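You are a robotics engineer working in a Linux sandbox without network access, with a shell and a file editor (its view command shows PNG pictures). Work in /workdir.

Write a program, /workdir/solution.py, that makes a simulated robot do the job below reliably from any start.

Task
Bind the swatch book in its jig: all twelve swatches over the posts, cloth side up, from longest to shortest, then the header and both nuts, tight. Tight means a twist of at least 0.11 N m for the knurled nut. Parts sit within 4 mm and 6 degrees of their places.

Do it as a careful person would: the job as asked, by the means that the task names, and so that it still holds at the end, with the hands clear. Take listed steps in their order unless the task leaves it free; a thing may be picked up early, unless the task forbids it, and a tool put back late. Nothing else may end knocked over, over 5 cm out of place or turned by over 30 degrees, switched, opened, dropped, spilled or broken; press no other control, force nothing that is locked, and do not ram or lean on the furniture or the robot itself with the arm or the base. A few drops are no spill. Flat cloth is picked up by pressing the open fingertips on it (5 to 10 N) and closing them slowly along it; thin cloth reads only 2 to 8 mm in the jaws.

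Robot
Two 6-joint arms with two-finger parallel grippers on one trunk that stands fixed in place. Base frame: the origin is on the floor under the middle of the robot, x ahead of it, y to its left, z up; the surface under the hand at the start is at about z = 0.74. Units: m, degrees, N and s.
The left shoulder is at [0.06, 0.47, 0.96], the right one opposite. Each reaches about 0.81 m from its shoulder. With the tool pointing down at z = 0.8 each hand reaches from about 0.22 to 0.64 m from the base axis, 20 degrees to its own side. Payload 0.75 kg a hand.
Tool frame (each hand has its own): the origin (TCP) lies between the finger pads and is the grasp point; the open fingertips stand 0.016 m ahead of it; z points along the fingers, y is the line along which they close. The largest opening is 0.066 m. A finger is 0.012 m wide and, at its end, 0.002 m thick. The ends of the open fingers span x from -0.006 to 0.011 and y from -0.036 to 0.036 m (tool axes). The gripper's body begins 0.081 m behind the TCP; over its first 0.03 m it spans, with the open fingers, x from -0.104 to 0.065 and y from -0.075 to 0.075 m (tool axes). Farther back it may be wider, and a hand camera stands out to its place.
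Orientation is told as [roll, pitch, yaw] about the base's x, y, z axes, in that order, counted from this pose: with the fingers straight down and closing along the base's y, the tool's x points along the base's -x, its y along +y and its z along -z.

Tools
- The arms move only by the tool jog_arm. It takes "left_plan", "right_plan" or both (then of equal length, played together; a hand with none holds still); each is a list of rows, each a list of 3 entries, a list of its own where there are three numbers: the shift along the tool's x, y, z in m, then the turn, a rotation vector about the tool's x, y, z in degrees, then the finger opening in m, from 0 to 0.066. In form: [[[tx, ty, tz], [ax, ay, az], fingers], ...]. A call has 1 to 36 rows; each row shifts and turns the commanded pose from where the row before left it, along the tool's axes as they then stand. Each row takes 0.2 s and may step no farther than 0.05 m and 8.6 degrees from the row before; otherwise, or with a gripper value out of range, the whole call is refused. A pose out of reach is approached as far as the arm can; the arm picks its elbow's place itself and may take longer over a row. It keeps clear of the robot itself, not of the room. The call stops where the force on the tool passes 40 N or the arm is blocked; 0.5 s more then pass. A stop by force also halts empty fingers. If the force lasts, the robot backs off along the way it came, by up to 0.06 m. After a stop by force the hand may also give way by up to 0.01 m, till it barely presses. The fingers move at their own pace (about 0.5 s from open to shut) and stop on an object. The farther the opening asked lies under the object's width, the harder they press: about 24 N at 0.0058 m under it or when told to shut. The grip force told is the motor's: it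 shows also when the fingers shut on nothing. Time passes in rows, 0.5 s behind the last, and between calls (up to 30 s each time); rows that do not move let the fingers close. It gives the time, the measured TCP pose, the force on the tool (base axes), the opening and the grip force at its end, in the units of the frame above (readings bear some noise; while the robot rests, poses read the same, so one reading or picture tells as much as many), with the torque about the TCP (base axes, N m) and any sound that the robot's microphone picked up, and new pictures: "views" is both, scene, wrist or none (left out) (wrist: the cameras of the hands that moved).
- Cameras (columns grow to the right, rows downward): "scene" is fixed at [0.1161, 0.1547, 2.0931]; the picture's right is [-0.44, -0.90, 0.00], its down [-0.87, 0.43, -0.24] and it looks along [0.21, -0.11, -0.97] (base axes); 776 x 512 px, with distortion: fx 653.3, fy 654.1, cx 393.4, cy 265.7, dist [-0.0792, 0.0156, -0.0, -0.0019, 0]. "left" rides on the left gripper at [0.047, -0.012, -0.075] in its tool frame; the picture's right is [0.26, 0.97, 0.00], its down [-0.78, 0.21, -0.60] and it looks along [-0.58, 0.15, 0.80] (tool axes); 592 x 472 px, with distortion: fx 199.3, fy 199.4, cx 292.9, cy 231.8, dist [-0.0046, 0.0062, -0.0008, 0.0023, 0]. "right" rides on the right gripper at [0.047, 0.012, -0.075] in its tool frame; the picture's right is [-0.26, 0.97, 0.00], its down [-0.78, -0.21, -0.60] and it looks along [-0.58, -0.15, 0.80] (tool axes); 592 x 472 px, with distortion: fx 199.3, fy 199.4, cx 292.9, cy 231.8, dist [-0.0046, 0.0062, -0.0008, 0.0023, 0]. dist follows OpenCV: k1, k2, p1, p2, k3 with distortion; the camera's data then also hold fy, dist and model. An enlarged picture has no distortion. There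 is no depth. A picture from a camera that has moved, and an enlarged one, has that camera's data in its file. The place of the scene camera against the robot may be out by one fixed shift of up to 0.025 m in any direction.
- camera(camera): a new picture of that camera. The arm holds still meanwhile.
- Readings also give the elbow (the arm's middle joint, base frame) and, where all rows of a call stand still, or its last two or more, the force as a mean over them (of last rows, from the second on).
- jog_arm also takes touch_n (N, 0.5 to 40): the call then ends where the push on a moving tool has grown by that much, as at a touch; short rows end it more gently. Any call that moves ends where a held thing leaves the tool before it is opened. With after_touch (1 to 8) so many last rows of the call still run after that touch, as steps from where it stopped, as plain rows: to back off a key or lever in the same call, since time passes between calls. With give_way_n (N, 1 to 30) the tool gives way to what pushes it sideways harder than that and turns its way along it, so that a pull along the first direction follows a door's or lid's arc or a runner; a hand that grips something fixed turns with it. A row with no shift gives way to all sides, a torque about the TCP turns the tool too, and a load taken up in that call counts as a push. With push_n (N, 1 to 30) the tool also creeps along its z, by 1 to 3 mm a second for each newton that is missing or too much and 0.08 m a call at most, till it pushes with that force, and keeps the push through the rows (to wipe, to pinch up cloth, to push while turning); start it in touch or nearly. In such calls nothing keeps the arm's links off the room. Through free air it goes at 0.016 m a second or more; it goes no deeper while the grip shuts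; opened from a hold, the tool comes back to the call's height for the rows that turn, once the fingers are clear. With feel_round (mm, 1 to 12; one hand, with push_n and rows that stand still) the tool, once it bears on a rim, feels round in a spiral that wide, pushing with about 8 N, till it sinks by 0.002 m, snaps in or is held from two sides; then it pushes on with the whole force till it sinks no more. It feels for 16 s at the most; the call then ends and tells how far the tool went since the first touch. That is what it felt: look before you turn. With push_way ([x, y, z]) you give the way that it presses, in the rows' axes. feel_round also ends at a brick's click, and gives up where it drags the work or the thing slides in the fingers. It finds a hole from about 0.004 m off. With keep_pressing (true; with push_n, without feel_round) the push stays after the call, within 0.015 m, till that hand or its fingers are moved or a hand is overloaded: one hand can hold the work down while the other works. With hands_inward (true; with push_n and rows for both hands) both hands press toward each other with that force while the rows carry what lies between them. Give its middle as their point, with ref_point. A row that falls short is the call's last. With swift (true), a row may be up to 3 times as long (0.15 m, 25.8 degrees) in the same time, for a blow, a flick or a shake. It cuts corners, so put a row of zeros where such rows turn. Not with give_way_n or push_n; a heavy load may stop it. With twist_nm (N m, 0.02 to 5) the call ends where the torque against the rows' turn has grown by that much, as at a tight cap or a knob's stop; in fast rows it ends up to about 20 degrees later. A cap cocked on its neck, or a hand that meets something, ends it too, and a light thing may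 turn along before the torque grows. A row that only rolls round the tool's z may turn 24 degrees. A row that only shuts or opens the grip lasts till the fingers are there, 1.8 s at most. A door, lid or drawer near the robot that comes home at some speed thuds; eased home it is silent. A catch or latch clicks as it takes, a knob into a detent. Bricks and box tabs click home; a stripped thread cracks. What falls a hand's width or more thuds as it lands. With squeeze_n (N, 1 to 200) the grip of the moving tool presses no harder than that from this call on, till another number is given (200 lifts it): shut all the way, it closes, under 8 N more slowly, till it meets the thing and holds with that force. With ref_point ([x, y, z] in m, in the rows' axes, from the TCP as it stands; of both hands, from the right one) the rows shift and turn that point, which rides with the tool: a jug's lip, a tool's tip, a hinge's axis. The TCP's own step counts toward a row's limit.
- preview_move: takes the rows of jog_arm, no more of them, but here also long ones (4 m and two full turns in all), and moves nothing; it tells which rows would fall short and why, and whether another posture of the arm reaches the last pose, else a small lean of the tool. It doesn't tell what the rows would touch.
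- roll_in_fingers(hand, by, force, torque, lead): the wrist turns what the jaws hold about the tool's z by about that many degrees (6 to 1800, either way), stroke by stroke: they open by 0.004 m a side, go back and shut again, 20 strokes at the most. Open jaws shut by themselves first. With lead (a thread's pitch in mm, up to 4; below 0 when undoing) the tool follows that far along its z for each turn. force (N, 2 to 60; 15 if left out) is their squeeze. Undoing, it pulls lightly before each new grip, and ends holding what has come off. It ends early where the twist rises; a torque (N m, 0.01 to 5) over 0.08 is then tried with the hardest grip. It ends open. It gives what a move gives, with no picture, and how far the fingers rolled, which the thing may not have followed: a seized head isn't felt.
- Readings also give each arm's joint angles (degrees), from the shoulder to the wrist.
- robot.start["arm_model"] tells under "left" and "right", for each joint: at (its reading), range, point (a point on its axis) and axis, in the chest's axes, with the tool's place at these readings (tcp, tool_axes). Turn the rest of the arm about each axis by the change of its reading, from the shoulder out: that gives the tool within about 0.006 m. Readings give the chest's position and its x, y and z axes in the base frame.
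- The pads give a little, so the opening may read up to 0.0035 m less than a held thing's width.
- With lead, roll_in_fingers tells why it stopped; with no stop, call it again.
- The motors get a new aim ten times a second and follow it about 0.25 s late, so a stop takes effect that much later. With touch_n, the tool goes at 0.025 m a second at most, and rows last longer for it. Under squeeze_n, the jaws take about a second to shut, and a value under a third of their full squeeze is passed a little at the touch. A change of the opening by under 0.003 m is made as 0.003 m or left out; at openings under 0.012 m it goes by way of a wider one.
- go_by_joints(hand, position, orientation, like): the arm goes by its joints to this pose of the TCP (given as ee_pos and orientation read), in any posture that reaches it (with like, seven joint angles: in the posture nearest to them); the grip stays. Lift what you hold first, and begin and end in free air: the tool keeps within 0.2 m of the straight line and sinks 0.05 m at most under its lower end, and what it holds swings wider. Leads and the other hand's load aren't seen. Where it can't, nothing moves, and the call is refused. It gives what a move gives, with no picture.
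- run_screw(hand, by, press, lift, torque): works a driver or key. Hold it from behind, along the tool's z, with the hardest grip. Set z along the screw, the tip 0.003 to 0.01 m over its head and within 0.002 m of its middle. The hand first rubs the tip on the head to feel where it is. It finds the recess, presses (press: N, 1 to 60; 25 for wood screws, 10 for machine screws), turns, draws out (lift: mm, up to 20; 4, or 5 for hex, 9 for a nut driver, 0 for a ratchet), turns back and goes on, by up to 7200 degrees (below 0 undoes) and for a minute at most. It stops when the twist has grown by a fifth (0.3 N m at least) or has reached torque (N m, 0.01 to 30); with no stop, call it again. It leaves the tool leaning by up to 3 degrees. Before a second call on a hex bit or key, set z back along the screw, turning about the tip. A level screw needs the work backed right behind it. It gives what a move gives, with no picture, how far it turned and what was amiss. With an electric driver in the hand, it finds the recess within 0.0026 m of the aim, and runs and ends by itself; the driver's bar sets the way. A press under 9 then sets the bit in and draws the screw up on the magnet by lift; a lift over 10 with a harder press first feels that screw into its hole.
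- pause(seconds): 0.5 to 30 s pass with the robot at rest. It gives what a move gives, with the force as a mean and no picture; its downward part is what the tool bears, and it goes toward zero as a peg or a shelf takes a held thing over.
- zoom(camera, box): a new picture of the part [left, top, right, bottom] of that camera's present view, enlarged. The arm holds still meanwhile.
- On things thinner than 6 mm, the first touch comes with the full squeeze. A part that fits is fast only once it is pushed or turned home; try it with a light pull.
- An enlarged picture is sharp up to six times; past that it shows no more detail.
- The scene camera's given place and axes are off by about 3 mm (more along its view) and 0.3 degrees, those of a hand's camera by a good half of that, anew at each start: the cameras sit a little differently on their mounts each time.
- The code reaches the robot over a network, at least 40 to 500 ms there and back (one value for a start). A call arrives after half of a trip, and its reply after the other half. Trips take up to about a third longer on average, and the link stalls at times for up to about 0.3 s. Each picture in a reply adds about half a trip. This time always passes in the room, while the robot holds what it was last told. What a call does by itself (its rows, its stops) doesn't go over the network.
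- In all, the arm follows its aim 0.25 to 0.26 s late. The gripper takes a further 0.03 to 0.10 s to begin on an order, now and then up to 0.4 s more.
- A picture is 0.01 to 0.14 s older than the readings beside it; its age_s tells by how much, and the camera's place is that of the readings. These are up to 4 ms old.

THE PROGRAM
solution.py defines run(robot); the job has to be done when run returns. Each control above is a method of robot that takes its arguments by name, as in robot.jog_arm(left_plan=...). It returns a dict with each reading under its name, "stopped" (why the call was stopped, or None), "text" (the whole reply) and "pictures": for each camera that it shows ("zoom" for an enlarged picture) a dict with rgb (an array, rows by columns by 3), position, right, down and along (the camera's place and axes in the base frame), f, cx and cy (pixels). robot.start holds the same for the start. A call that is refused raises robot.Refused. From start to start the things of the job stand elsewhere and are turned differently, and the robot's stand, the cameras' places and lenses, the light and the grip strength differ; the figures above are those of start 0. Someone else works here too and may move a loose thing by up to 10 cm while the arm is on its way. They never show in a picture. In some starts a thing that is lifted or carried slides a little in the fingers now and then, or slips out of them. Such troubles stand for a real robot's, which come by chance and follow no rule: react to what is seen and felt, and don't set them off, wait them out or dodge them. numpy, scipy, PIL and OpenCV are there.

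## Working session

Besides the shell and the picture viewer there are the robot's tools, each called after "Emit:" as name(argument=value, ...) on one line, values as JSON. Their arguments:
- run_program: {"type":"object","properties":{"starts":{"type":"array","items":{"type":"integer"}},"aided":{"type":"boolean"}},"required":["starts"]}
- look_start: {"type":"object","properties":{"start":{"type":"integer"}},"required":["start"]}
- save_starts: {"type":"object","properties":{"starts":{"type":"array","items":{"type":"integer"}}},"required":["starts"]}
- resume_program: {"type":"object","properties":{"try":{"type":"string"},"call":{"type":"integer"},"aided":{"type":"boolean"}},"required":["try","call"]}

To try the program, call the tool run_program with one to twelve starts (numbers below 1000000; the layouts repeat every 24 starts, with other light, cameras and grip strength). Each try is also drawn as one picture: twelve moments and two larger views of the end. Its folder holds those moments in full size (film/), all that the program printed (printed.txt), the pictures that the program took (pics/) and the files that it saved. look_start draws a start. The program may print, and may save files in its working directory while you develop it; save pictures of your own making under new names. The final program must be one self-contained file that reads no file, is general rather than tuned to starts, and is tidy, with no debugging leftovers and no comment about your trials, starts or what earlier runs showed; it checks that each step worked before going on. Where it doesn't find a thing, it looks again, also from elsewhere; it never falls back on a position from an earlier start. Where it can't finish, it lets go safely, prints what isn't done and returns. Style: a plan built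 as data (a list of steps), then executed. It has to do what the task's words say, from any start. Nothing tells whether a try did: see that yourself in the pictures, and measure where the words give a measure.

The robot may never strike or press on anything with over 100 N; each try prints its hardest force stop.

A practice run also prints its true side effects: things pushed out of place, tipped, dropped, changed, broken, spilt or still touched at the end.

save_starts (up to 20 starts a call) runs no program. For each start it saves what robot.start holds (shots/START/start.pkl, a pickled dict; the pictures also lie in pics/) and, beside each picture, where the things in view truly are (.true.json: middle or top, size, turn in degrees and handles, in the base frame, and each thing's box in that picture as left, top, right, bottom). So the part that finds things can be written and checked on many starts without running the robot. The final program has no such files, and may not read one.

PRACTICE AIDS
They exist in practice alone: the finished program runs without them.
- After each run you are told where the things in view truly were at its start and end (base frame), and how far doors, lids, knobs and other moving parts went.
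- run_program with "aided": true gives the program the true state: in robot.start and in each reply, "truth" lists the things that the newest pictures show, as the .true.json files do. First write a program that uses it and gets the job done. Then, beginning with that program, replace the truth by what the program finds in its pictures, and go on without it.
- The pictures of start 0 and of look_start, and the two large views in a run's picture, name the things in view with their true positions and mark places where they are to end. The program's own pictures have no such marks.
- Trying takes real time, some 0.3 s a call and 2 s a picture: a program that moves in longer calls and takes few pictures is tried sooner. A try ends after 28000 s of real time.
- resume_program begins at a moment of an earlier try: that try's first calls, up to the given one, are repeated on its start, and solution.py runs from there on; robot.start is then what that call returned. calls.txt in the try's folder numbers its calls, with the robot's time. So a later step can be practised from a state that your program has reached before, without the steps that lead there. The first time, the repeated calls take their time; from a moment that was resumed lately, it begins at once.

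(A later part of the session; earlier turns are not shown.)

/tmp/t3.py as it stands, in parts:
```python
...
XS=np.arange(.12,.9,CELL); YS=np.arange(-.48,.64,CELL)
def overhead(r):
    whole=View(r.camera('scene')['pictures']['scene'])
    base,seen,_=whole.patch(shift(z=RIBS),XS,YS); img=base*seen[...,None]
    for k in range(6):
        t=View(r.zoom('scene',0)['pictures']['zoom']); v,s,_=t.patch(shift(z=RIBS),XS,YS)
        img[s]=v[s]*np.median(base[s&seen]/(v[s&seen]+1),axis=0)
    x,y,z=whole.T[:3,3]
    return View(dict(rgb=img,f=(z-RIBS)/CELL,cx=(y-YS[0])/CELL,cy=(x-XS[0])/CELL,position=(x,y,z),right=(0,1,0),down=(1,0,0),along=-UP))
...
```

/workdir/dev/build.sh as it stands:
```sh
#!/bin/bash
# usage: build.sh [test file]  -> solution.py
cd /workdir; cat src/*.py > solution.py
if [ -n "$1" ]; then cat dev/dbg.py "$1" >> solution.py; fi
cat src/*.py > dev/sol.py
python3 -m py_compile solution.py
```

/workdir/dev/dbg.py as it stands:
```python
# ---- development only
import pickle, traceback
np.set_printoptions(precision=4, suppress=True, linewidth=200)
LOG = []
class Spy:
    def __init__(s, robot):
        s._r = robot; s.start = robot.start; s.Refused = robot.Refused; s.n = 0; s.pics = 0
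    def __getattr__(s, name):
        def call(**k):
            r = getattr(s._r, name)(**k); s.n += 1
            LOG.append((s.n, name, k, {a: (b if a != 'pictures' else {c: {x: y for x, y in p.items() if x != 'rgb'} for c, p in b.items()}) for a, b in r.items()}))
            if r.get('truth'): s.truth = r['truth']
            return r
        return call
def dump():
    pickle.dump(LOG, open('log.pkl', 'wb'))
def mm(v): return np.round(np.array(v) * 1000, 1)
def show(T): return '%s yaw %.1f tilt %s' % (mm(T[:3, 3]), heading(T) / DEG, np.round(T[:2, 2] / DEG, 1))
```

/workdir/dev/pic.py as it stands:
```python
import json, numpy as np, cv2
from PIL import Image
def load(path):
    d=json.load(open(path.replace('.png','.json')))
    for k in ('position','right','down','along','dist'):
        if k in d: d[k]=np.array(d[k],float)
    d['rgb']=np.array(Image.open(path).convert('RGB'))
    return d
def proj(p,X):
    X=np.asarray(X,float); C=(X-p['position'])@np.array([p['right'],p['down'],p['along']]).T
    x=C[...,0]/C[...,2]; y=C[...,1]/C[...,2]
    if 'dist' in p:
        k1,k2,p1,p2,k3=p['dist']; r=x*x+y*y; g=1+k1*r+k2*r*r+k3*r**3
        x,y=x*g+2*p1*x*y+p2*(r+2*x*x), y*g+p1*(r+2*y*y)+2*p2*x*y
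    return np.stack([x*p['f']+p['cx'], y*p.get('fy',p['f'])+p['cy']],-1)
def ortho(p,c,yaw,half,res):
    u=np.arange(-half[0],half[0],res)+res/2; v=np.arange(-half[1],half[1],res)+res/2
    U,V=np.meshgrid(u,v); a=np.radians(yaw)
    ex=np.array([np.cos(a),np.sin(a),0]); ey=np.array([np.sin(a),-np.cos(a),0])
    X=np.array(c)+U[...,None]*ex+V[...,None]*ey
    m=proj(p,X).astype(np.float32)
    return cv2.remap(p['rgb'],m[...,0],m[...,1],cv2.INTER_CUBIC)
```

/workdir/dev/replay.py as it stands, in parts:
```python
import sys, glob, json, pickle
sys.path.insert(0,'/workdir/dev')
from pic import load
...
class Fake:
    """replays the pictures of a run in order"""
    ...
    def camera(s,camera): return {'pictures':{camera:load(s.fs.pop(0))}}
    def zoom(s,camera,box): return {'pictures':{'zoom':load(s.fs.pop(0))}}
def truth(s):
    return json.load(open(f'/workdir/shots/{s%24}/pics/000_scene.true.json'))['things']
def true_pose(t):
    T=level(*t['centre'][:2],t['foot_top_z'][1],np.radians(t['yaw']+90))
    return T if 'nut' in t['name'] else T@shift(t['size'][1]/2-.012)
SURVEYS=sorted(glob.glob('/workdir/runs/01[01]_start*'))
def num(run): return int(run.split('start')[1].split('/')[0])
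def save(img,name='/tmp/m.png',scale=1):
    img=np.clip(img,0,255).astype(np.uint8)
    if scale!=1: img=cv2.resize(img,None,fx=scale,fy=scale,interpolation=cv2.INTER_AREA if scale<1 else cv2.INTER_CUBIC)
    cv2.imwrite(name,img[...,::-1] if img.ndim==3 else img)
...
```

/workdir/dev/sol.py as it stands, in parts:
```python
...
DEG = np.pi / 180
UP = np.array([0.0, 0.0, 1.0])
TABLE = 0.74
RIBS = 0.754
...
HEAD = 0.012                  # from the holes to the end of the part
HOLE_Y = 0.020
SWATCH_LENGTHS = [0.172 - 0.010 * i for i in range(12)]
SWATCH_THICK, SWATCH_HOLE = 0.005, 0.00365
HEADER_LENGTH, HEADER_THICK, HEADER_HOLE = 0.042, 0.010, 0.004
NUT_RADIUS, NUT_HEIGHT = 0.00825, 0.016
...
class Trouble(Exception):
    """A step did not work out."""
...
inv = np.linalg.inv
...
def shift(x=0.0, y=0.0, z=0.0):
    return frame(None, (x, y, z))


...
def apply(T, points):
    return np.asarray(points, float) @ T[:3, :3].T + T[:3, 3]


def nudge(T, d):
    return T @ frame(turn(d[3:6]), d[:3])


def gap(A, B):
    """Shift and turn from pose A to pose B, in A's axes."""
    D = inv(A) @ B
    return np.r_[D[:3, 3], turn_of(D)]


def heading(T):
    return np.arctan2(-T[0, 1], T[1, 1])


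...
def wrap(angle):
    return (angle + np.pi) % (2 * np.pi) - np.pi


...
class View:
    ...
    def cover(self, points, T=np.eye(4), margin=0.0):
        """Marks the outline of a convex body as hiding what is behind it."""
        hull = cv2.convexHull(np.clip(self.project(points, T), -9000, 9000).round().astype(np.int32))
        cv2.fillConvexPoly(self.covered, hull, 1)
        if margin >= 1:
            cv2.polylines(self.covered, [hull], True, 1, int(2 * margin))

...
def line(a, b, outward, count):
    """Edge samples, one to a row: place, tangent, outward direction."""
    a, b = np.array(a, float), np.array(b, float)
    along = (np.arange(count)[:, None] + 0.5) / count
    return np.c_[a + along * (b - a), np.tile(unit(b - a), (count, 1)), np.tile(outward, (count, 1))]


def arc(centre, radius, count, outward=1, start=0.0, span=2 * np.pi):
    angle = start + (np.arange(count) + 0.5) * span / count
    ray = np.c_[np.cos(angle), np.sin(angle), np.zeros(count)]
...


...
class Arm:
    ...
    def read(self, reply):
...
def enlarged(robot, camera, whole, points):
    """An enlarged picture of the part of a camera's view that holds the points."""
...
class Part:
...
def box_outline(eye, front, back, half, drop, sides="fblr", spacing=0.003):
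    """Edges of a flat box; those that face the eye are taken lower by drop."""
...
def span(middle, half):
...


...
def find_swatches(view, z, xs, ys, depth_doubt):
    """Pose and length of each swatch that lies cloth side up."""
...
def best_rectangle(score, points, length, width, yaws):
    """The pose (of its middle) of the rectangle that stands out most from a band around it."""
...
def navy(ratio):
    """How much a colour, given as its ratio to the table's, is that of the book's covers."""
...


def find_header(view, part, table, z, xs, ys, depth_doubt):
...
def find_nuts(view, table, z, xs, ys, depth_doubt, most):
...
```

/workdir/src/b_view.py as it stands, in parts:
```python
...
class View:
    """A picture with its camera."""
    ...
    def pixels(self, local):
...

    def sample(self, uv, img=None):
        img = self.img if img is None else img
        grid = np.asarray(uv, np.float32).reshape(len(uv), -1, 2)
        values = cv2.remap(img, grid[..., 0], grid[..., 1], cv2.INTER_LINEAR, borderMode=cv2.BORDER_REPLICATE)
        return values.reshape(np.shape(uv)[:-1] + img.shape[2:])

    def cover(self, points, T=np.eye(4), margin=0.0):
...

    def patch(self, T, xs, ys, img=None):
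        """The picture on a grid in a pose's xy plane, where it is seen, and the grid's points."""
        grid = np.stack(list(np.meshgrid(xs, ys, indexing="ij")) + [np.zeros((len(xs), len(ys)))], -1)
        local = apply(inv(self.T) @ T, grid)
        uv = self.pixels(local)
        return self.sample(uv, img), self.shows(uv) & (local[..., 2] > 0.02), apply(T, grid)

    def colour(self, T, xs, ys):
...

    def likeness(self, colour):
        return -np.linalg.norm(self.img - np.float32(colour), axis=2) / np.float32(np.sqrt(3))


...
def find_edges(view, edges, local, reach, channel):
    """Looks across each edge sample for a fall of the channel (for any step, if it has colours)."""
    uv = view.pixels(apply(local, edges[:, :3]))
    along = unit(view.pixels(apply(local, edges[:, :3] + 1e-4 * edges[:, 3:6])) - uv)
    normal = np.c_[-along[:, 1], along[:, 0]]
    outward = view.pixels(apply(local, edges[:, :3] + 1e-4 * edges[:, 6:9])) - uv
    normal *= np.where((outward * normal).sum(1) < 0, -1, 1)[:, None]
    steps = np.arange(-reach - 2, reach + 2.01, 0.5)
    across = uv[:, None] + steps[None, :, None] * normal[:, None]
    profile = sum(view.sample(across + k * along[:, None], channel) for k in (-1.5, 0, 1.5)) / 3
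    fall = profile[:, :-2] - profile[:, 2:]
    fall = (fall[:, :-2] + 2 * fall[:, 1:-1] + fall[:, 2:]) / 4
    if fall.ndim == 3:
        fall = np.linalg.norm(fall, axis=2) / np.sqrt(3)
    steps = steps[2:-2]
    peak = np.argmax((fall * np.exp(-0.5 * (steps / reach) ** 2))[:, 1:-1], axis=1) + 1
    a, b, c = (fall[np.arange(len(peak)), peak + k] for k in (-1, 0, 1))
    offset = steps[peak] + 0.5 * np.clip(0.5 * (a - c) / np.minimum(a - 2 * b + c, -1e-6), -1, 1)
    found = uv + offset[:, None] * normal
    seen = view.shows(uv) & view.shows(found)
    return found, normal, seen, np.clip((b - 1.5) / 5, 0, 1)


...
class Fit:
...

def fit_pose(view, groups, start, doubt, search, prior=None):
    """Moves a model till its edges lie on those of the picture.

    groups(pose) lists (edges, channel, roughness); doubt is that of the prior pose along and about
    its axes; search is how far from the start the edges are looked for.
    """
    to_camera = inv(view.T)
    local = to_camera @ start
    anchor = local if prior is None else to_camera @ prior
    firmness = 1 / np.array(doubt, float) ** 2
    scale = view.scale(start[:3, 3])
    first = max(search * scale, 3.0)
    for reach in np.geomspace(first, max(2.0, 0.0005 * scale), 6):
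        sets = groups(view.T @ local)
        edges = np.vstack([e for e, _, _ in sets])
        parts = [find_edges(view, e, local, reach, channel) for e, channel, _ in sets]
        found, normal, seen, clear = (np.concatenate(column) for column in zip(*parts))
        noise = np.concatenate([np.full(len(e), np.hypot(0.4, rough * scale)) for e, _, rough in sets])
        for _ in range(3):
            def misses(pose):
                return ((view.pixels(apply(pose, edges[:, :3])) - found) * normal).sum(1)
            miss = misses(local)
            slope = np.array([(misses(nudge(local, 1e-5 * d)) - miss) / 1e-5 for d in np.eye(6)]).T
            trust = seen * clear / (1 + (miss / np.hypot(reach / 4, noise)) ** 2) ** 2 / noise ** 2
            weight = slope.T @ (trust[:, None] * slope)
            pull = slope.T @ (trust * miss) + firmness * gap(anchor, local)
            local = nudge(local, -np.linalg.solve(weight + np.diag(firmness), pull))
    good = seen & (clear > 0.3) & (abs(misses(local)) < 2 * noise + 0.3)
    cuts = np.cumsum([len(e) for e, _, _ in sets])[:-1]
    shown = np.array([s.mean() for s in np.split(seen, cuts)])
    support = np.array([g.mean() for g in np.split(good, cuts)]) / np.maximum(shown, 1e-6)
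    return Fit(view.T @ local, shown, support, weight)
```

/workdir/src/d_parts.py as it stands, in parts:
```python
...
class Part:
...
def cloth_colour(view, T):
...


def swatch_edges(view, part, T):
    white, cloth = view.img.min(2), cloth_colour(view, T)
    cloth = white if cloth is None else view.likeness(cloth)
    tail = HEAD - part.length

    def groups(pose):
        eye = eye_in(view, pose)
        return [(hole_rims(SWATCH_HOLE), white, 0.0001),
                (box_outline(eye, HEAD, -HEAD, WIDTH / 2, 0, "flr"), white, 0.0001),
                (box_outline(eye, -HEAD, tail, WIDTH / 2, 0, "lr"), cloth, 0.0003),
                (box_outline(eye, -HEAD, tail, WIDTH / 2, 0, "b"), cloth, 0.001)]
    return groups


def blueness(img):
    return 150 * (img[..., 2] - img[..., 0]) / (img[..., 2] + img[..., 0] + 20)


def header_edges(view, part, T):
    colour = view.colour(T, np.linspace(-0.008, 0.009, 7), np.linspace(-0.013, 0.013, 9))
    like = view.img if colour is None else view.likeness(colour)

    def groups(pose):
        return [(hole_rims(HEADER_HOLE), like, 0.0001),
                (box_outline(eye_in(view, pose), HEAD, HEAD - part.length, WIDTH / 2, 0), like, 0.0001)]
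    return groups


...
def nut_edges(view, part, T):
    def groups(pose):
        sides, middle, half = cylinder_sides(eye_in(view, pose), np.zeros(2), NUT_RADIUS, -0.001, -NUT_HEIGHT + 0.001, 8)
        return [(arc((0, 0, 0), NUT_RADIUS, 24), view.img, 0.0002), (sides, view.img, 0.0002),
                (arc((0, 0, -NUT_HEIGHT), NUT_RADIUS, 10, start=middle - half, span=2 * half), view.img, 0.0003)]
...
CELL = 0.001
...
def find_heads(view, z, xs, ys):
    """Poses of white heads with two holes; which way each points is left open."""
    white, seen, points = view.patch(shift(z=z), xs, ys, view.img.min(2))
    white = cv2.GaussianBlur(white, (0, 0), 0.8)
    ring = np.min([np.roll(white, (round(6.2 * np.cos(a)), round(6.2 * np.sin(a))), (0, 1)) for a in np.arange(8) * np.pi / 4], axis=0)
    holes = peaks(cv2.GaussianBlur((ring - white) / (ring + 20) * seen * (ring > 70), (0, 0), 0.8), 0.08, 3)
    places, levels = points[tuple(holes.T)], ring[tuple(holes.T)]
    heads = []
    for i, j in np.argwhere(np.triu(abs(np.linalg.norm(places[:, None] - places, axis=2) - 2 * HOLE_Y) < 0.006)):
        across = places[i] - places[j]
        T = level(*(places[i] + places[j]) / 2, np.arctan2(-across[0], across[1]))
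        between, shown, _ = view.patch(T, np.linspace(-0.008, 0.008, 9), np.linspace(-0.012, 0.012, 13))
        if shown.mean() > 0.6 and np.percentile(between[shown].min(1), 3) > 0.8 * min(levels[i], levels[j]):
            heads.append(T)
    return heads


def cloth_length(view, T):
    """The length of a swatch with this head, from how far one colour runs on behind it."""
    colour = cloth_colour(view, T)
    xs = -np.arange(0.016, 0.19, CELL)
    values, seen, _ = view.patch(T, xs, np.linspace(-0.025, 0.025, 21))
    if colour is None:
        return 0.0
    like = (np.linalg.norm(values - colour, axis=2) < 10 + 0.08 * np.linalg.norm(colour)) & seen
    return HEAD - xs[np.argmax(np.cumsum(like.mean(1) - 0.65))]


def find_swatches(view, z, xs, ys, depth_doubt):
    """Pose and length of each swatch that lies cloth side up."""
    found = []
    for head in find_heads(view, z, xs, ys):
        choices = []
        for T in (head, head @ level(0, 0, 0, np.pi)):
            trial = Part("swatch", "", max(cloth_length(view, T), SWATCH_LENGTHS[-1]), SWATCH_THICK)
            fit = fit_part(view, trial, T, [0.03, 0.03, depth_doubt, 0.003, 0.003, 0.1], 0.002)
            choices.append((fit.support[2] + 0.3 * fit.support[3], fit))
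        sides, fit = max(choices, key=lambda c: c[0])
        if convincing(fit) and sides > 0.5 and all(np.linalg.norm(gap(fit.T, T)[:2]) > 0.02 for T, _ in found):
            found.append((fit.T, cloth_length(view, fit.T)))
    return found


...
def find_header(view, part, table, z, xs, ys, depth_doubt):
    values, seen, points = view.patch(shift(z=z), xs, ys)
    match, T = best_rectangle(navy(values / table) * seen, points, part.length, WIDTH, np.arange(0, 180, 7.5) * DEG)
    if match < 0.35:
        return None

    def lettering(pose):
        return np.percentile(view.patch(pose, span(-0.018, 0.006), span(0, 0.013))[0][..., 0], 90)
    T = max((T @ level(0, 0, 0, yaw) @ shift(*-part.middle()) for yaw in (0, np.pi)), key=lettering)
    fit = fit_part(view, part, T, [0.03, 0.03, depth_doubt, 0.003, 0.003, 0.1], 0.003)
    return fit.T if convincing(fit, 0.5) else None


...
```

```bash
cd /workdir; python3 - <<'E'
import re
p='src/b_view.py'; s=open(p).read()
s=s.replace('''    def sample(self, uv, img=None):
        img = self.img if img is None else img
        grid = np.asarray(uv, np.float32).reshape(len(uv), -1, 2)
        values = cv2.remap(img, grid[..., 0], grid[..., 1], cv2.INTER_LINEAR, borderMode=cv2.BORDER_REPLICATE)
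        return values.reshape(np.shape(uv)[:-1] + img.shape[2:])
''','''    def sample(self, uv):
        grid = np.asarray(uv, np.float32).reshape(len(uv), -1, 2)
        values = cv2.remap(self.img, grid[..., 0], grid[..., 1], cv2.INTER_LINEAR, borderMode=cv2.BORDER_REPLICATE)
        return values.reshape(np.shape(uv)[:-1] + (3,))
''')
s=s.replace("def patch(self, T, xs, ys, img=None):","def patch(self, T, xs, ys):").replace("return self.sample(uv, img), self.shows","return self.sample(uv), self.shows")
s=s.replace('''    def likeness(self, colour):
        return -np.linalg.norm(self.img - np.float32(colour), axis=2) / np.float32(np.sqrt(3))
''','''
def whiteness(rgb):
    return rgb.min(-1)


def darkness(rgb):
    return -rgb.mean(-1)


def any_colour(rgb):
    return rgb


def likeness(colour):
    return any_colour if colour is None else lambda rgb: -np.linalg.norm(rgb - colour, axis=-1) / np.sqrt(3)
''')
s=s.replace("profile = sum(view.sample(across + k * along[:, None], channel) for k in (-1.5, 0, 1.5)) / 3","profile = channel(sum(view.sample(across + k * along[:, None]) for k in (-1.5, 0, 1.5)) / 3)")
i=s.index("def fit_pose")
s=s[:i]+'''def fit_pose(view, groups, start, doubt, search, prior=None):
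    """Moves a model till its edges lie on those of the picture.

    groups(pose) lists (edges, channel, roughness); doubt is that of the prior pose along and about
    its axes; search is how far from the start the edges are looked for. As blur moves an edge
    toward its dark side, each group may also swell or shrink a little.
    """
    to_camera = inv(view.T)
    local = to_camera @ start
    anchor = local if prior is None else to_camera @ prior
    scale = view.scale(start[:3, 3])
    member = np.vstack([np.tile(row, (len(e), 1)) for row, (e, _, _) in zip(np.eye(len(groups(start))), groups(start))])
    swell = np.zeros(member.shape[1])
    firmness = 1 / np.r_[doubt, swell + 0.4] ** 2
    for reach in np.geomspace(max(search * scale, 3.0), max(2.0, 0.0005 * scale), 5):
        sets = groups(view.T @ local)
        points = np.vstack([e[:, :3] for e, _, _ in sets])
        parts = [find_edges(view, e, local, reach, channel) for e, channel, _ in sets]
        found, normal, seen, clear = (np.concatenate(column) for column in zip(*parts))
        noise = member @ [np.hypot(0.4, rough * scale) for _, _, rough in sets]

        def misses(pose):
            return ((view.pixels(apply(pose, points)) - found) * normal).sum(1) + member @ swell
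        slope = np.c_[np.array([(misses(nudge(local, 1e-5 * d)) - misses(local)) / 1e-5 for d in np.eye(6)]).T, member]
        for _ in range(4):
            miss = misses(local)
            trust = seen * clear / (1 + (miss / np.hypot(reach / 4, noise)) ** 2) ** 2 / noise ** 2
            weight = slope.T @ (trust[:, None] * slope) + np.diag(firmness)
            step = -np.linalg.solve(weight, slope.T @ (trust * miss) + firmness * np.r_[gap(anchor, local), swell])
            local, swell = nudge(local, step[:6]), swell + step[6:]
    good = seen & (clear > 0.3) & (abs(misses(local)) < 2 * noise + 0.3)
    weight = weight[:6, :6] - weight[:6, 6:] @ np.linalg.solve(weight[6:, 6:], weight[6:, :6]) - np.diag(firmness[:6])
    return Fit(view.T @ local, seen @ member / member.sum(0), good @ member / np.maximum(seen @ member, 1), weight)


'''
open(p,'w').write(s)
p='src/d_parts.py'; s=open(p).read()
s=s.replace('''    white, cloth = view.img.min(2), cloth_colour(view, T)
    cloth = white if cloth is None else view.likeness(cloth)
    tail = HEAD - part.length
''','''    cloth, tail = likeness(cloth_colour(view, T)), HEAD - part.length
''').replace("), white, 0.0001)","), whiteness, 0.0001)")
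s=s.replace('''def blueness(img):
    return 150 * (img[..., 2] - img[..., 0]) / (img[..., 2] + img[..., 0] + 20)


''','')
s=s.replace('''    colour = view.colour(T, np.linspace(-0.008, 0.009, 7), np.linspace(-0.013, 0.013, 9))
    like = view.img if colour is None else view.likeness(colour)
''','''    like = likeness(view.colour(T, np.linspace(-0.008, 0.009, 7), np.linspace(-0.013, 0.013, 9)))
''').replace("view.img, 0.000","any_colour, 0.000")
s=s.replace('''    white, seen, points = view.patch(shift(z=z), xs, ys, view.img.min(2))
    white = cv2.GaussianBlur(white, (0, 0), 0.8)''','''    values, seen, points = view.patch(shift(z=z), xs, ys)
    white = cv2.GaussianBlur(whiteness(values), (0, 0), 0.8)''').replace("between[shown].min(1)","whiteness(between[shown])")
i=s.index("def cloth_length"); j=s.index("def find_swatches")
s=s[:i]+'''def cloth_length(view, T):
    """The length of a swatch with this head: as far as the first step in colour behind it."""
    xs = -np.arange(0.02, 0.19, CELL / 2)
    values = view.patch(T, xs, np.linspace(-0.025, 0.025, 26))[0]
    values = ndimage.uniform_filter(values, (2, 5, 1))
    step = np.median(np.linalg.norm(values[6:] - values[:-6], axis=2), axis=1)
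    first = np.argmax(step > 14 + 2 * np.median(step[:40]))
    return HEAD - xs[3 + first + np.argmax(step[first:first + 6])]


'''+s[j:]
open(p,'w').write(s)
s=open('/tmp/t3.py').read()
i=s.index("    base,seen"); j=s.index("    x,y,z=")
s=s[:i]+'''    base,seen,_=whole.patch(shift(z=RIBS),XS,YS); total=np.float32(seen)*1e-3+1e-9; img=base*total[...,None]*seen[...,None]
    for k in range(6):
        t=View(r.zoom('scene',0)['pictures']['zoom']); v,s,_=t.patch(shift(z=RIBS),XS,YS)
        both=np.float32(s&seen)[...,None]
        gain=(cv2.blur(base*both,(61,61))+.1)/(cv2.blur(v*both,(61,61))+.1)
        w=cv2.distanceTransform(s.astype(np.uint8),cv2.DIST_L1,3)
        img+=v*gain*w[...,None]; total+=w
    img/=total[...,None]
'''+s[j:]
open('/tmp/t3.py','w').write(s)
E
dev/build.sh; python3 /tmp/t3.py
```

```text
17 12 1.7s z [ 5.83  7.99  7.64  7.63  6.68  9.7   8.7   5.16  9.65 11.69  9.53 10.28]
   L [174.  164.5 154.  144.5 134.5 124.  113.  103.5  92.5  82.5  72.5  63.5]
   off [-2.03  8.88] sd [1.12 3.26] yaw 0.5931546801664068 0.18854960515812144 dL [1.5 2.5 2.  2.5 2.  2.  1.  1.  0.5 1.  1.  1.5]
   back 0.91 [501.03 120.12] -0.0 hdr (array([1.77, 0.5 ]), np.float64(-0.0)) nuts [array([ 2.27, -0.03]), array([0.37, 0.74]), array([87.83, 69.59])] 4.8s
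4 12 2.2s z [ 4.36 -3.56  6.06 -1.23  2.52  0.32 -0.48 -3.43  7.75 -1.86  0.85  1.59]
   L [171.5 163.5 152.  143.  133.  123.  113.5 103.5  91.   83.5  73.   63. ]
   off [-2.82 -3.68] sd [0.87 1.12] yaw -0.042459216606433536 0.34874249444119715 dL [ 0.   1.   0.5  1.   1.   1.   1.   1.  -1.   1.   1.   1. ]
   back 0.98 [401.82 119.68] -0.0 hdr (array([-1.08,  0.04]), np.float64(-0.6)) nuts [array([ 0.16, -0.28]), array([ 0.69, -1.84])] 7.3s
10 12 2.6s z [ 6.13  6.85 -0.16  4.15  3.65  3.79  5.46 12.24 13.85  4.44  4.65 10.67]
   L [173.5 163.  153.5 143.  133.  123.  113.  102.   92.   82.5  72.5  62.5]
   off [ -5.12 -10.35] sd [0.69 1.68] yaw -0.527185308219531 0.19560445225036768 dL [1.5 1.  1.  1.  1.  1.  1.  0.5 0.5 0.5 0.5 1. ]
   back 0.94 [502.12  69.35] -0.0 hdr (array([-1.25,  1.15]), np.float64(-0.3)) nuts [array([0.35, 0.45]), array([ 0.13, -1.63])] 6.1s
20 13 1.9s z [10.15  6.3   5.25  2.48  7.1   8.32  9.85  2.12 15.07  8.04 13.57  6.9   9.92]
   L [172.5 165.  155.  145.  134.5 124.  113.5 103.5  92.5  87.5  83.   74.   63.5]
   off [11.13 -2.12] sd [1.53 3.28] yaw 0.0798217589697118 0.3182292499892983 dL [1.  2.5 2.5 2.  2.5 2.  1.5 2.  1.  1.  1.5 1.5]
   back 0.89 [451.87  20.12] -0.0 hdr (array([-3.34, -0.75]), np.float64(0.3)) nuts [array([ 3.73, -3.8 ]), array([ 2.75, -1.  ])] 5.2s
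25 12 2.4s z [18.83  8.65  2.08  3.52  4.72  1.35  7.72  4.27 17.27  8.28 10.66 13.14]
   L [171.5 163.5 154.  144.  134.  124.  112.5 102.5  91.5  83.5  73.   63. ]
   off [-0.11 -0.02] sd [0.6  1.96] yaw -0.3383562833087296 0.31026807098811376 dL [ 1.   1.5  1.5  1.5  1.5  1.5  0.5  1.5 -0.5  1.5  1.5  1. ]
   back 0.95 [402.11 120.02] -0.0 hdr (array([-2.33,  0.05]), np.float64(-0.2)) nuts [array([-1.44,  0.13]), array([1.51, 1.76])] 6.5s
3 12 2.4s z [ 6.02 -0.31  8.53  4.62  5.88  2.26  4.69  4.36  8.19  8.41  3.83 11.14]
   L [174.  163.  153.  143.  133.5 123.5 113.5 103.   91.5  82.5  73.   63. ]
   off [ 3.03 -3.08] sd [1.07 2.25] yaw 0.003742228157282969 0.568229839793503 dL [ 2.   0.5  1.5  1.   1.5  1.   1.   1.  -0.5  0.5  1.   1.5]
   back 0.94 [451.97  71.08] -0.0 hdr (array([-2.59,  0.7 ]), np.float64(0.2)) nuts [array([ 2.1 , -0.94]), array([1.16, 0.73])] 6.6s
32 12 2.3s z [27.56  7.08  5.6   6.48  4.04  9.74  4.36 15.41  0.11  7.6   8.42 12.55]
   L [170.  163.5 153.  143.  133.  123.  113.5 102.5  93.   83.   73.   63. ]
   off [ 0.23 -3.08] sd [0.55 0.88] yaw -0.2640180360305257 0.22799663992118835 dL [0.5 1.  0.5 1.  1.  1.  1.  1.  1.  1.  1.  1. ]
   back 0.95 [452.77 -29.92] -0.0 hdr (array([-1.19,  1.41]), np.float64(-0.1)) nuts [array([0.63, 0.63]), array([0.67, 0.55])] 6.4s
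38 13 2.2s z [ 1.97  1.12  0.02  0.75  1.45  2.08  6.1   4.9  -2.28  5.15  3.81  3.79  4.22]
   L [173.5 163.  153.  143.  132.5 122.5 113.  102.5  93.5  82.5  72.5  66.5  63. ]
   off [12.53  4.74] sd [33.38  5.72] yaw 8.967369644465837 30.671807625140612 dL [1.5 0.5 0.5 1.  0.5 0.5 1.  1.  1.  1.  1.  4.5]
   back 0.96 [442.47 -31.74] -0.0 hdr (array([-10.39,  -0.48]), np.float64(0.0)) nuts [array([-8.49, -3.38]), array([-10.3 ,  -4.23])] 5.8s
42 13 1.8s z [ 8.    4.85 10.53  6.75  3.15  5.66  0.09  9.26  6.19  4.32  3.09  4.57 -1.15]
   L [171.5 162.5 151.5 142.5 132.5 122.5 113.  102.5  91.   82.5  72.5  63.   35. ]
   off [-20.94 -15.5 ] sd [42.04 39.5 ] yaw -12.984902507470094 46.630983622996695 dL [ 0.   0.5  0.   0.5  0.5  0.5  0.5  0.5 -1.   0.5  0.5  1. ]
   back 0.97 [414.94 -19.5 ] -0.0 hdr None nuts [array([12.15, 12.22]), array([12.87, 12.04])] 5.2s
9 12 1.6s z [ 4.64  4.73  4.28  4.59  6.36  2.48  8.61  6.8  -0.2  10.87 12.39 10.53]
   L [172.5 164.  153.  143.5 133.  124.  113.  102.5  92.   83.   73.   63. ]
   off [ 2.16 -0.18] sd [1.15 1.8 ] yaw -0.20172795303652213 0.25914968251377823 dL [0.5 2.  1.  1.  1.  1.5 1.  0.5 1.  1.  1.  1. ]
   back 0.95 [501.84  70.18] -0.0 hdr (array([-2.19, -0.29]), np.float64(-0.2)) nuts [array([0.76, 1.35]), array([0.04, 0.57])] 4.5s
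```

```bash
cd /workdir; cat > src/e_survey.py <<'E'
# ---------------------------------------------------------------- the table, seen from above

XS, YS = np.arange(0.12, 0.9, CELL), np.arange(-0.48, 0.64, CELL)
BACK_TOP, BACK_LENGTH, BACK_WIDTH = 0.752, 0.188, 0.072
POSTS_AHEAD = 0.076           # of the middle of the book's back
POST_TOP, POST_RADIUS, THREAD_RADIUS, THREAD_LENGTH = 0.833, 0.003, 0.0025, 0.012
CARD_SLOPE = 2.0


def overhead_view(robot, lift):
    """One sharp picture of the work area, as the scene camera would take it looking straight down."""
    whole, plane = View(robot.camera(camera="scene")["pictures"]["scene"]), shift(z=RIBS - lift)
    base, seen, _ = whole.patch(plane, XS, YS)
    total = np.float32(seen[..., None]) * 1e-3
    img = base * total
    for x in (0.32, 0.62):
        for y in (-0.27, 0.07, 0.41):
            corners = [(x + i * 0.19, y + j * 0.21, TABLE) for i in (-1, 1) for j in (-1, 1)]
            tile, shown, _ = enlarged(robot, "scene", whole, np.array(corners)).patch(plane, XS, YS)
            both = np.float32(shown & seen)[..., None]
            exposure = (cv2.blur(base * both, (61, 61)) + 0.1) / (cv2.blur(tile * both, (61, 61)) + 0.1)
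            share = cv2.distanceTransform(np.uint8(shown), cv2.DIST_L1, 3)[..., None]
            img, total = img + tile * exposure * share, total + share
    x, y, z = whole.T[:3, 3] + lift * UP
    return View(dict(rgb=img / (total + 1e-9), f=(z - RIBS) / CELL, cx=(y - YS[0]) / CELL, cy=(x - XS[0]) / CELL,
                     position=(x, y, z), right=(0, 1, 0), down=(1, 0, 0), along=-UP))


def like_table(ratio, slack=1.0):
    red, green, blue = np.moveaxis(np.log(ratio + 0.01), -1, 0)
    return (abs(red - green) < 0.09 * slack) & (abs(blue - green) < 0.13 * slack) & (green > -0.6) & (green < 0.35)


def table_colour(view):
    colours = view.patch(shift(z=TABLE), span(0.52, 0.25)[::4], span(0.07, 0.42)[::4])[0].reshape(-1, 3)
    colour = np.median(colours, axis=0)
    for slack in (2, 1):
        colour = np.median(colours[like_table(colours / colour, slack)], axis=0)
    return colour


def find_card(view, table):
    """The outline of the leaning instruction card and the two ends of its foot; None if there is none."""
    values, _, points = view.patch(shift(z=TABLE), XS, YS)
    pale = cv2.morphologyEx(np.uint8((values / table)[..., 2] > 1.55), cv2.MORPH_CLOSE, np.ones((4, 4)))
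    labels, _ = ndimage.label(pale)
    areas = np.bincount(labels.ravel())[1:] * CELL ** 2
    if areas.max(initial=0) < 0.012:
        return None
    hull = cv2.convexHull(np.float32(points[labels == 1 + np.argmax(areas)][:, :2]))
    hull = cv2.approxPolyDP(hull, 0.004, True)[:, 0].astype(float)
    ends = max(zip(hull, np.roll(hull, 1, axis=0)), key=lambda e: abs(e[0][1] - e[1][1]) - 2 * (e[0][0] + e[1][0]))
    return np.c_[hull, np.full(len(hull), TABLE)], sorted(ends, key=lambda p: p[1])


def find_posts(view, table):
    """The pose of the posts' tips, from the back of the book in its jig."""
    values, seen, points = view.patch(shift(z=BACK_TOP), XS, YS)
    match, T = best_rectangle(navy(values / table) * seen, points, BACK_LENGTH, BACK_WIDTH, np.arange(-15, 16, 3) * DEG)
    if match < 0.6:
        return None
    like = likeness(view.colour(T, span(0, 0.05), span(0, 0.02)))
    fit = fit_pose(view, lambda pose: [(box_outline(UP, BACK_LENGTH / 2, -BACK_LENGTH / 2, BACK_WIDTH / 2, 0), like, 0.0003)],
                   T, [0.01, 0.01, 1e-4, 1e-4, 1e-4, 0.05], 0.003)
    return fit.T @ shift(POSTS_AHEAD, 0, POST_TOP - BACK_TOP)


def jig_corners():
    """In the frame of the posts' tips."""
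    return np.array([(x - POSTS_AHEAD, y, z - POST_TOP) for x in (-0.114, 0.114) for y in (-0.055, 0.055) for z in (TABLE, RIBS)])


def post_corners(y, grow=0.0):
    return np.array([(i * (POST_RADIUS + grow), y + j * (POST_RADIUS + grow), z)
                     for i in (-1, 1) for j in (-1, 1) for z in (grow, BACK_TOP - POST_TOP)])


class Table:
    """What lies where, and how high things stand."""

    def __init__(self, robot):
        self.robot = robot
        self.swatches = [Part("swatch", "swatch %d" % (i + 1), length, SWATCH_THICK) for i, length in enumerate(SWATCH_LENGTHS)]
        self.header = Part("header", "the header", HEADER_LENGTH, HEADER_THICK)
        self.nuts = [Part("nut", "nut %d" % (i + 1), 2 * NUT_RADIUS, NUT_HEIGHT) for i in range(2)]
        self.parts = self.swatches + [self.header] + self.nuts
        self.posts = self.card = self.bare = None
        self.lift = None          # what has to be added to the told height of the scene camera

    def survey(self):
        """Finds the loose parts anew; the arms have to be out of the way."""
        view = overhead_view(self.robot, self.lift or 0.0)
        colour = table_colour(view)
        self.card = find_card(view, colour)
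        if self.card:
            view.cover(self.card[0])
        found = find_swatches(view, RIBS + SWATCH_THICK, XS, YS, 1e-4)
        for part in self.parts:
            part.T = part.T if part.placed else None
        for T, length in found:
            part = min(self.swatches, key=lambda p: abs(p.length - length))
            if not part.placed:
                part.T = T
                view.cover(part.corners(0.002), T)
        if self.posts is None:
            self.posts = find_posts(view, colour)
        if self.posts is None:
            raise Trouble("the jig is not to be seen")
        for body in (jig_corners(), post_corners(-HOLE_Y, 0.002), post_corners(HOLE_Y, 0.002)):
            view.cover(body, self.posts)
        if not self.header.placed:
            self.header.T = find_header(view, self.header, colour, TABLE + HEADER_THICK, XS, YS, 1e-4)
        loose = [nut for nut in self.nuts if not nut.placed]
        for nut, T in zip(loose, find_nuts(view, colour, TABLE + NUT_HEIGHT, XS, YS, 1e-4, len(loose))):
            nut.T = T
        self.map_bare_table(view, colour)
        return view

    def map_bare_table(self, view, colour):
        view.covered[:] = 0
        for part in self.parts:
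            if part.T is not None and part.T[2, 3] - part.thick < TABLE + 0.004:
                view.cover(part.corners(0.003), part.T)
        for y in (-HOLE_Y, HOLE_Y):
            view.cover(post_corners(y, 0.002), self.posts)
        values, seen, _ = view.patch(shift(z=TABLE), XS, YS)
        bare = like_table(cv2.GaussianBlur(values, (0, 0), 0.8) / colour) | (~seen & (values.sum(2) > 0))
        self.bare = cv2.medianBlur(np.uint8(bare), 5) > 0


E
cat > /tmp/t3.py <<'E'
import sys,time; sys.path.insert(0,'/workdir/dev')
from replay import *
ims=[]
for run in SURVEYS:
    t0=time.time(); tb=Table(Fake(run)); v=tb.survey(); tr=truth(num(run))
    P=[true_pose(t) for t in tr if t['name'].endswith('swatch') or 'header' in t['name'] or 'nut' in t['name']]
    d=np.array([min((np.r_[p.T[:2,3]-q[:2,3],wrap(heading(p.T)-heading(q))] for q in P),key=lambda e:np.hypot(*e[:2])) if p.T is not None else [np.nan]*3 for p in tb.parts]); off=np.nanmean(d[:,:2],0)
    print(num(run),'%.1fs'%(time.time()-t0),'off',off*1000,'max',np.abs(d[:,:2]-off).max(0)*1000,'yaw',abs(d[:13,2]).max()/DEG,'posts',(tb.posts[:2,3]-off)*1000,heading(tb.posts)/DEG,np.array(tb.card[1]).ravel())
    im=v.patch(shift(z=TABLE),XS,YS)[0]; im[tb.bare]=im[tb.bare]*.5+np.float32([0,90,0])
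    a,b=[(int((p[1]-YS[0])/CELL),int((p[0]-XS[0])/CELL)) for p in tb.card[1]]; cv2.line(im,a,b,(255,0,0),4)
    ims.append(cv2.resize(im[::-1,::-1],None,fx=.42,fy=.42,interpolation=cv2.INTER_AREA))
save(grid(ims,4))
E
dev/build.sh; python3 /tmp/t3.py
```

```text
17 4.0s off [ 1.1  17.16] max [3.21 8.69] yaw 1.0489779714544611 posts [575.87 121.51] 0.3289282243621312 [ 0.78 -0.14  0.75  0.29]
4 3.5s off [-2.63 -3.92] max [1.47 1.86] yaw 0.5890597780263531 posts [480.01 119.37] -0.18334231900575415 [ 0.66 -0.11  0.67  0.31]
10 3.6s off [ -3.86 -11.87] max [1.94 3.64] yaw 0.8113319118855062 posts [577.16  69.32] -0.13294478452535288 [ 0.74 -0.12  0.77  0.3 ]
20 3.8s off [15.66  1.13] max [5.48 7.84] yaw 0.5651513417206799 posts [527.49  20.35] 0.27703500124735647 [ 0.75 -0.24  0.73  0.19]
25 5.1s off [ 2.71 -1.58] max [3.53 5.  ] yaw 0.7591867029547112 posts [477.89 118.5 ] -0.003284394209671139 [ 0.62 -0.12  0.63  0.31]
3 6.3s off [ 4.35 -1.88] max [3.83 5.58] yaw 0.8643408173586442 posts [527.43  70.04] 0.1179393796710221 [ 0.74 -0.1   0.7   0.32]
32 5.3s off [ 2.17 -2.57] max [2.36 3.58] yaw 0.6431313823791583 posts [527.31 -29.92] -0.049124331110541576 [ 0.72 -0.18  0.71  0.24]
38 4.0s off [3.39 2.78] max [2.34 2.83] yaw 0.7525918941367121 posts [527.16 -30.29] -0.3393037094745438 [ 0.72 -0.15  0.7   0.28]
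42 4.4s off [-7.54 -4.4 ] max [nan nan] yaw nan posts [479.19 -28.97] 0.3494020582959556 [ 0.65 -0.29  0.67  0.14]
9 3.9s off [3.46 1.07] max [3.41 4.51] yaw 0.7121318868045569 posts [576.38  70.04] 0.2029860898551682 [ 0.77 -0.2   0.75  0.23]
```

View /tmp/m.png

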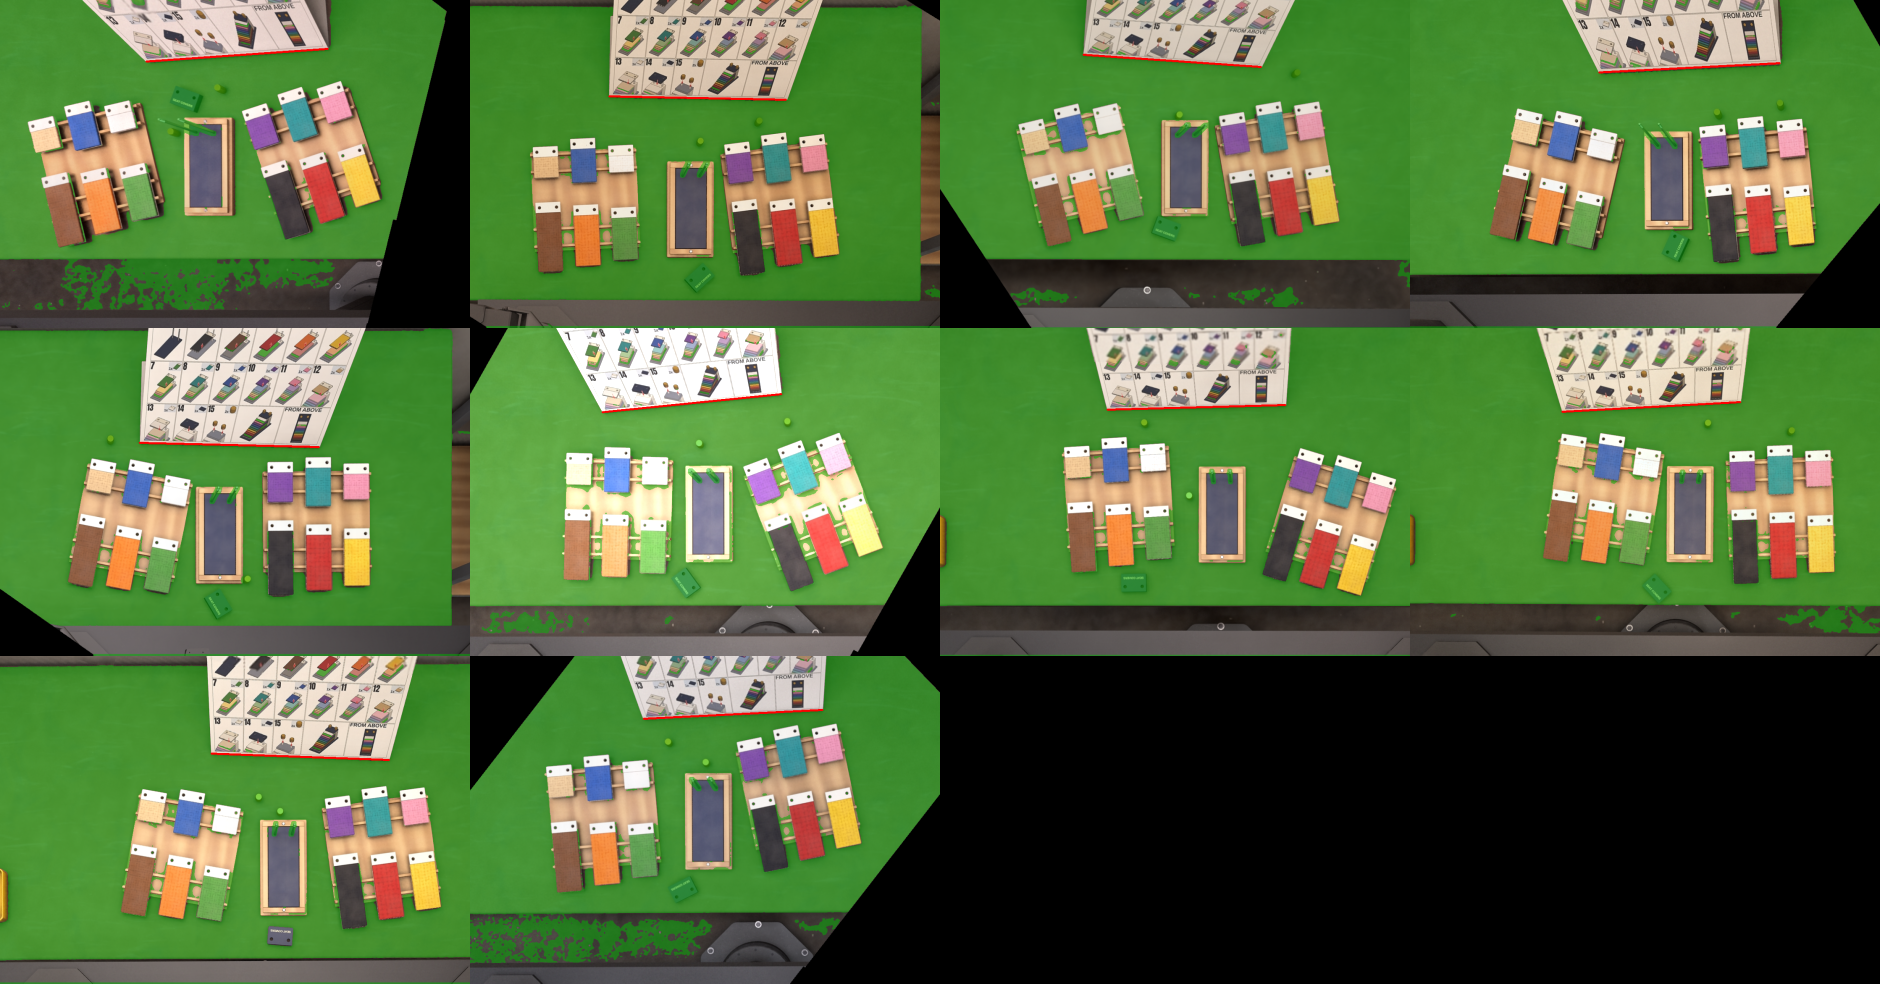

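```bash
cd /workdir; cat > /tmp/t4.py <<'E'
import sys,time; sys.path.insert(0,'/workdir/dev')
from replay import *
for run in SURVEYS:
    tb=Table(Fake(run)); v=tb.survey(); tr=truth(num(run)); v.covered[:]=0
    P=[true_pose(t) for t in tr if t['name'].endswith('swatch')]
    S=[p for p in tb.swatches]
    a=np.array([p.T[0,3]+1j*p.T[1,3] for p in S]); o=(a.mean()-np.mean([q[0,3]+1j*q[1,3] for q in P]))
    b=np.array([min((q[0,3]+1j*q[1,3] for q in P),key=lambda z:abs(z+o-x)) for x in a])
    k=np.vdot(b-b.mean(),a-a.mean())/np.vdot(b-b.mean(),b-b.mean()); H=v.T[2,3]-.759
    res=a-a.mean()-k*(b-b.mean())
    L=np.array([cloth_length(v,p.T) for p in S]); L0=np.array(SWATCH_LENGTHS)
    sp=[]
    for p in S:
        c=[fit_pose(v,lambda T:[(arc((0,y,0),SWATCH_HOLE,24,-1),whiteness,1e-4)],p.T,[.01,.01,1e-5,1e-5,1e-5,1e-5],.001).T[:3,3] for y in(-.02,.02)]
        sp.append(.04+(c[1]-c[0])@p.T[:3,1])
    print(num(run),'true %.1f'%((1-1/abs(k))*H*1000),'res %.1f'%(abs(res).max()*1000),'holes %.1f'%((1-.04/np.mean(sp))*H*1000),'slope %.1f'%((1-1/np.polyfit(L0,L,1)[0])*H*1000),'len %.1f'%((1-L0.sum()/L.sum())*H*1000), 'dL %.2f'%(np.mean(L/abs(k)-L0)*1000))
E
python3 /tmp/t4.py
```

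```text
17 true 17.2 res 0.8 holes 13.5 slope 14.1 len 15.3 dL -0.32
4 true 6.1 res 0.6 holes 5.9 slope -1.6 len 8.6 dL 0.24
10 true 13.4 res 0.6 holes 12.8 slope 10.3 len 14.5 dL 0.10
20 true 19.4 res 0.7 holes 17.3 slope 14.4 len 18.2 dL -0.18
25 true 18.8 res 0.4 holes 17.8 slope 12.4 len 18.9 dL 0.01
3 true 14.6 res 0.7 holes 13.3 slope 13.0 len 12.7 dL -0.23
32 true 11.3 res 0.7 holes 13.3 slope 2.8 len 16.1 dL 0.42
38 true 7.3 res 0.4 holes 7.0 slope 3.6 len 9.4 dL 0.26
42 true -6.7 res 189.4 holes 8.7 slope 130.8 len -18.4 dL -1.01
9 true 13.0 res 1.1 holes 12.6 slope 6.6 len 12.7 dL -0.03
```

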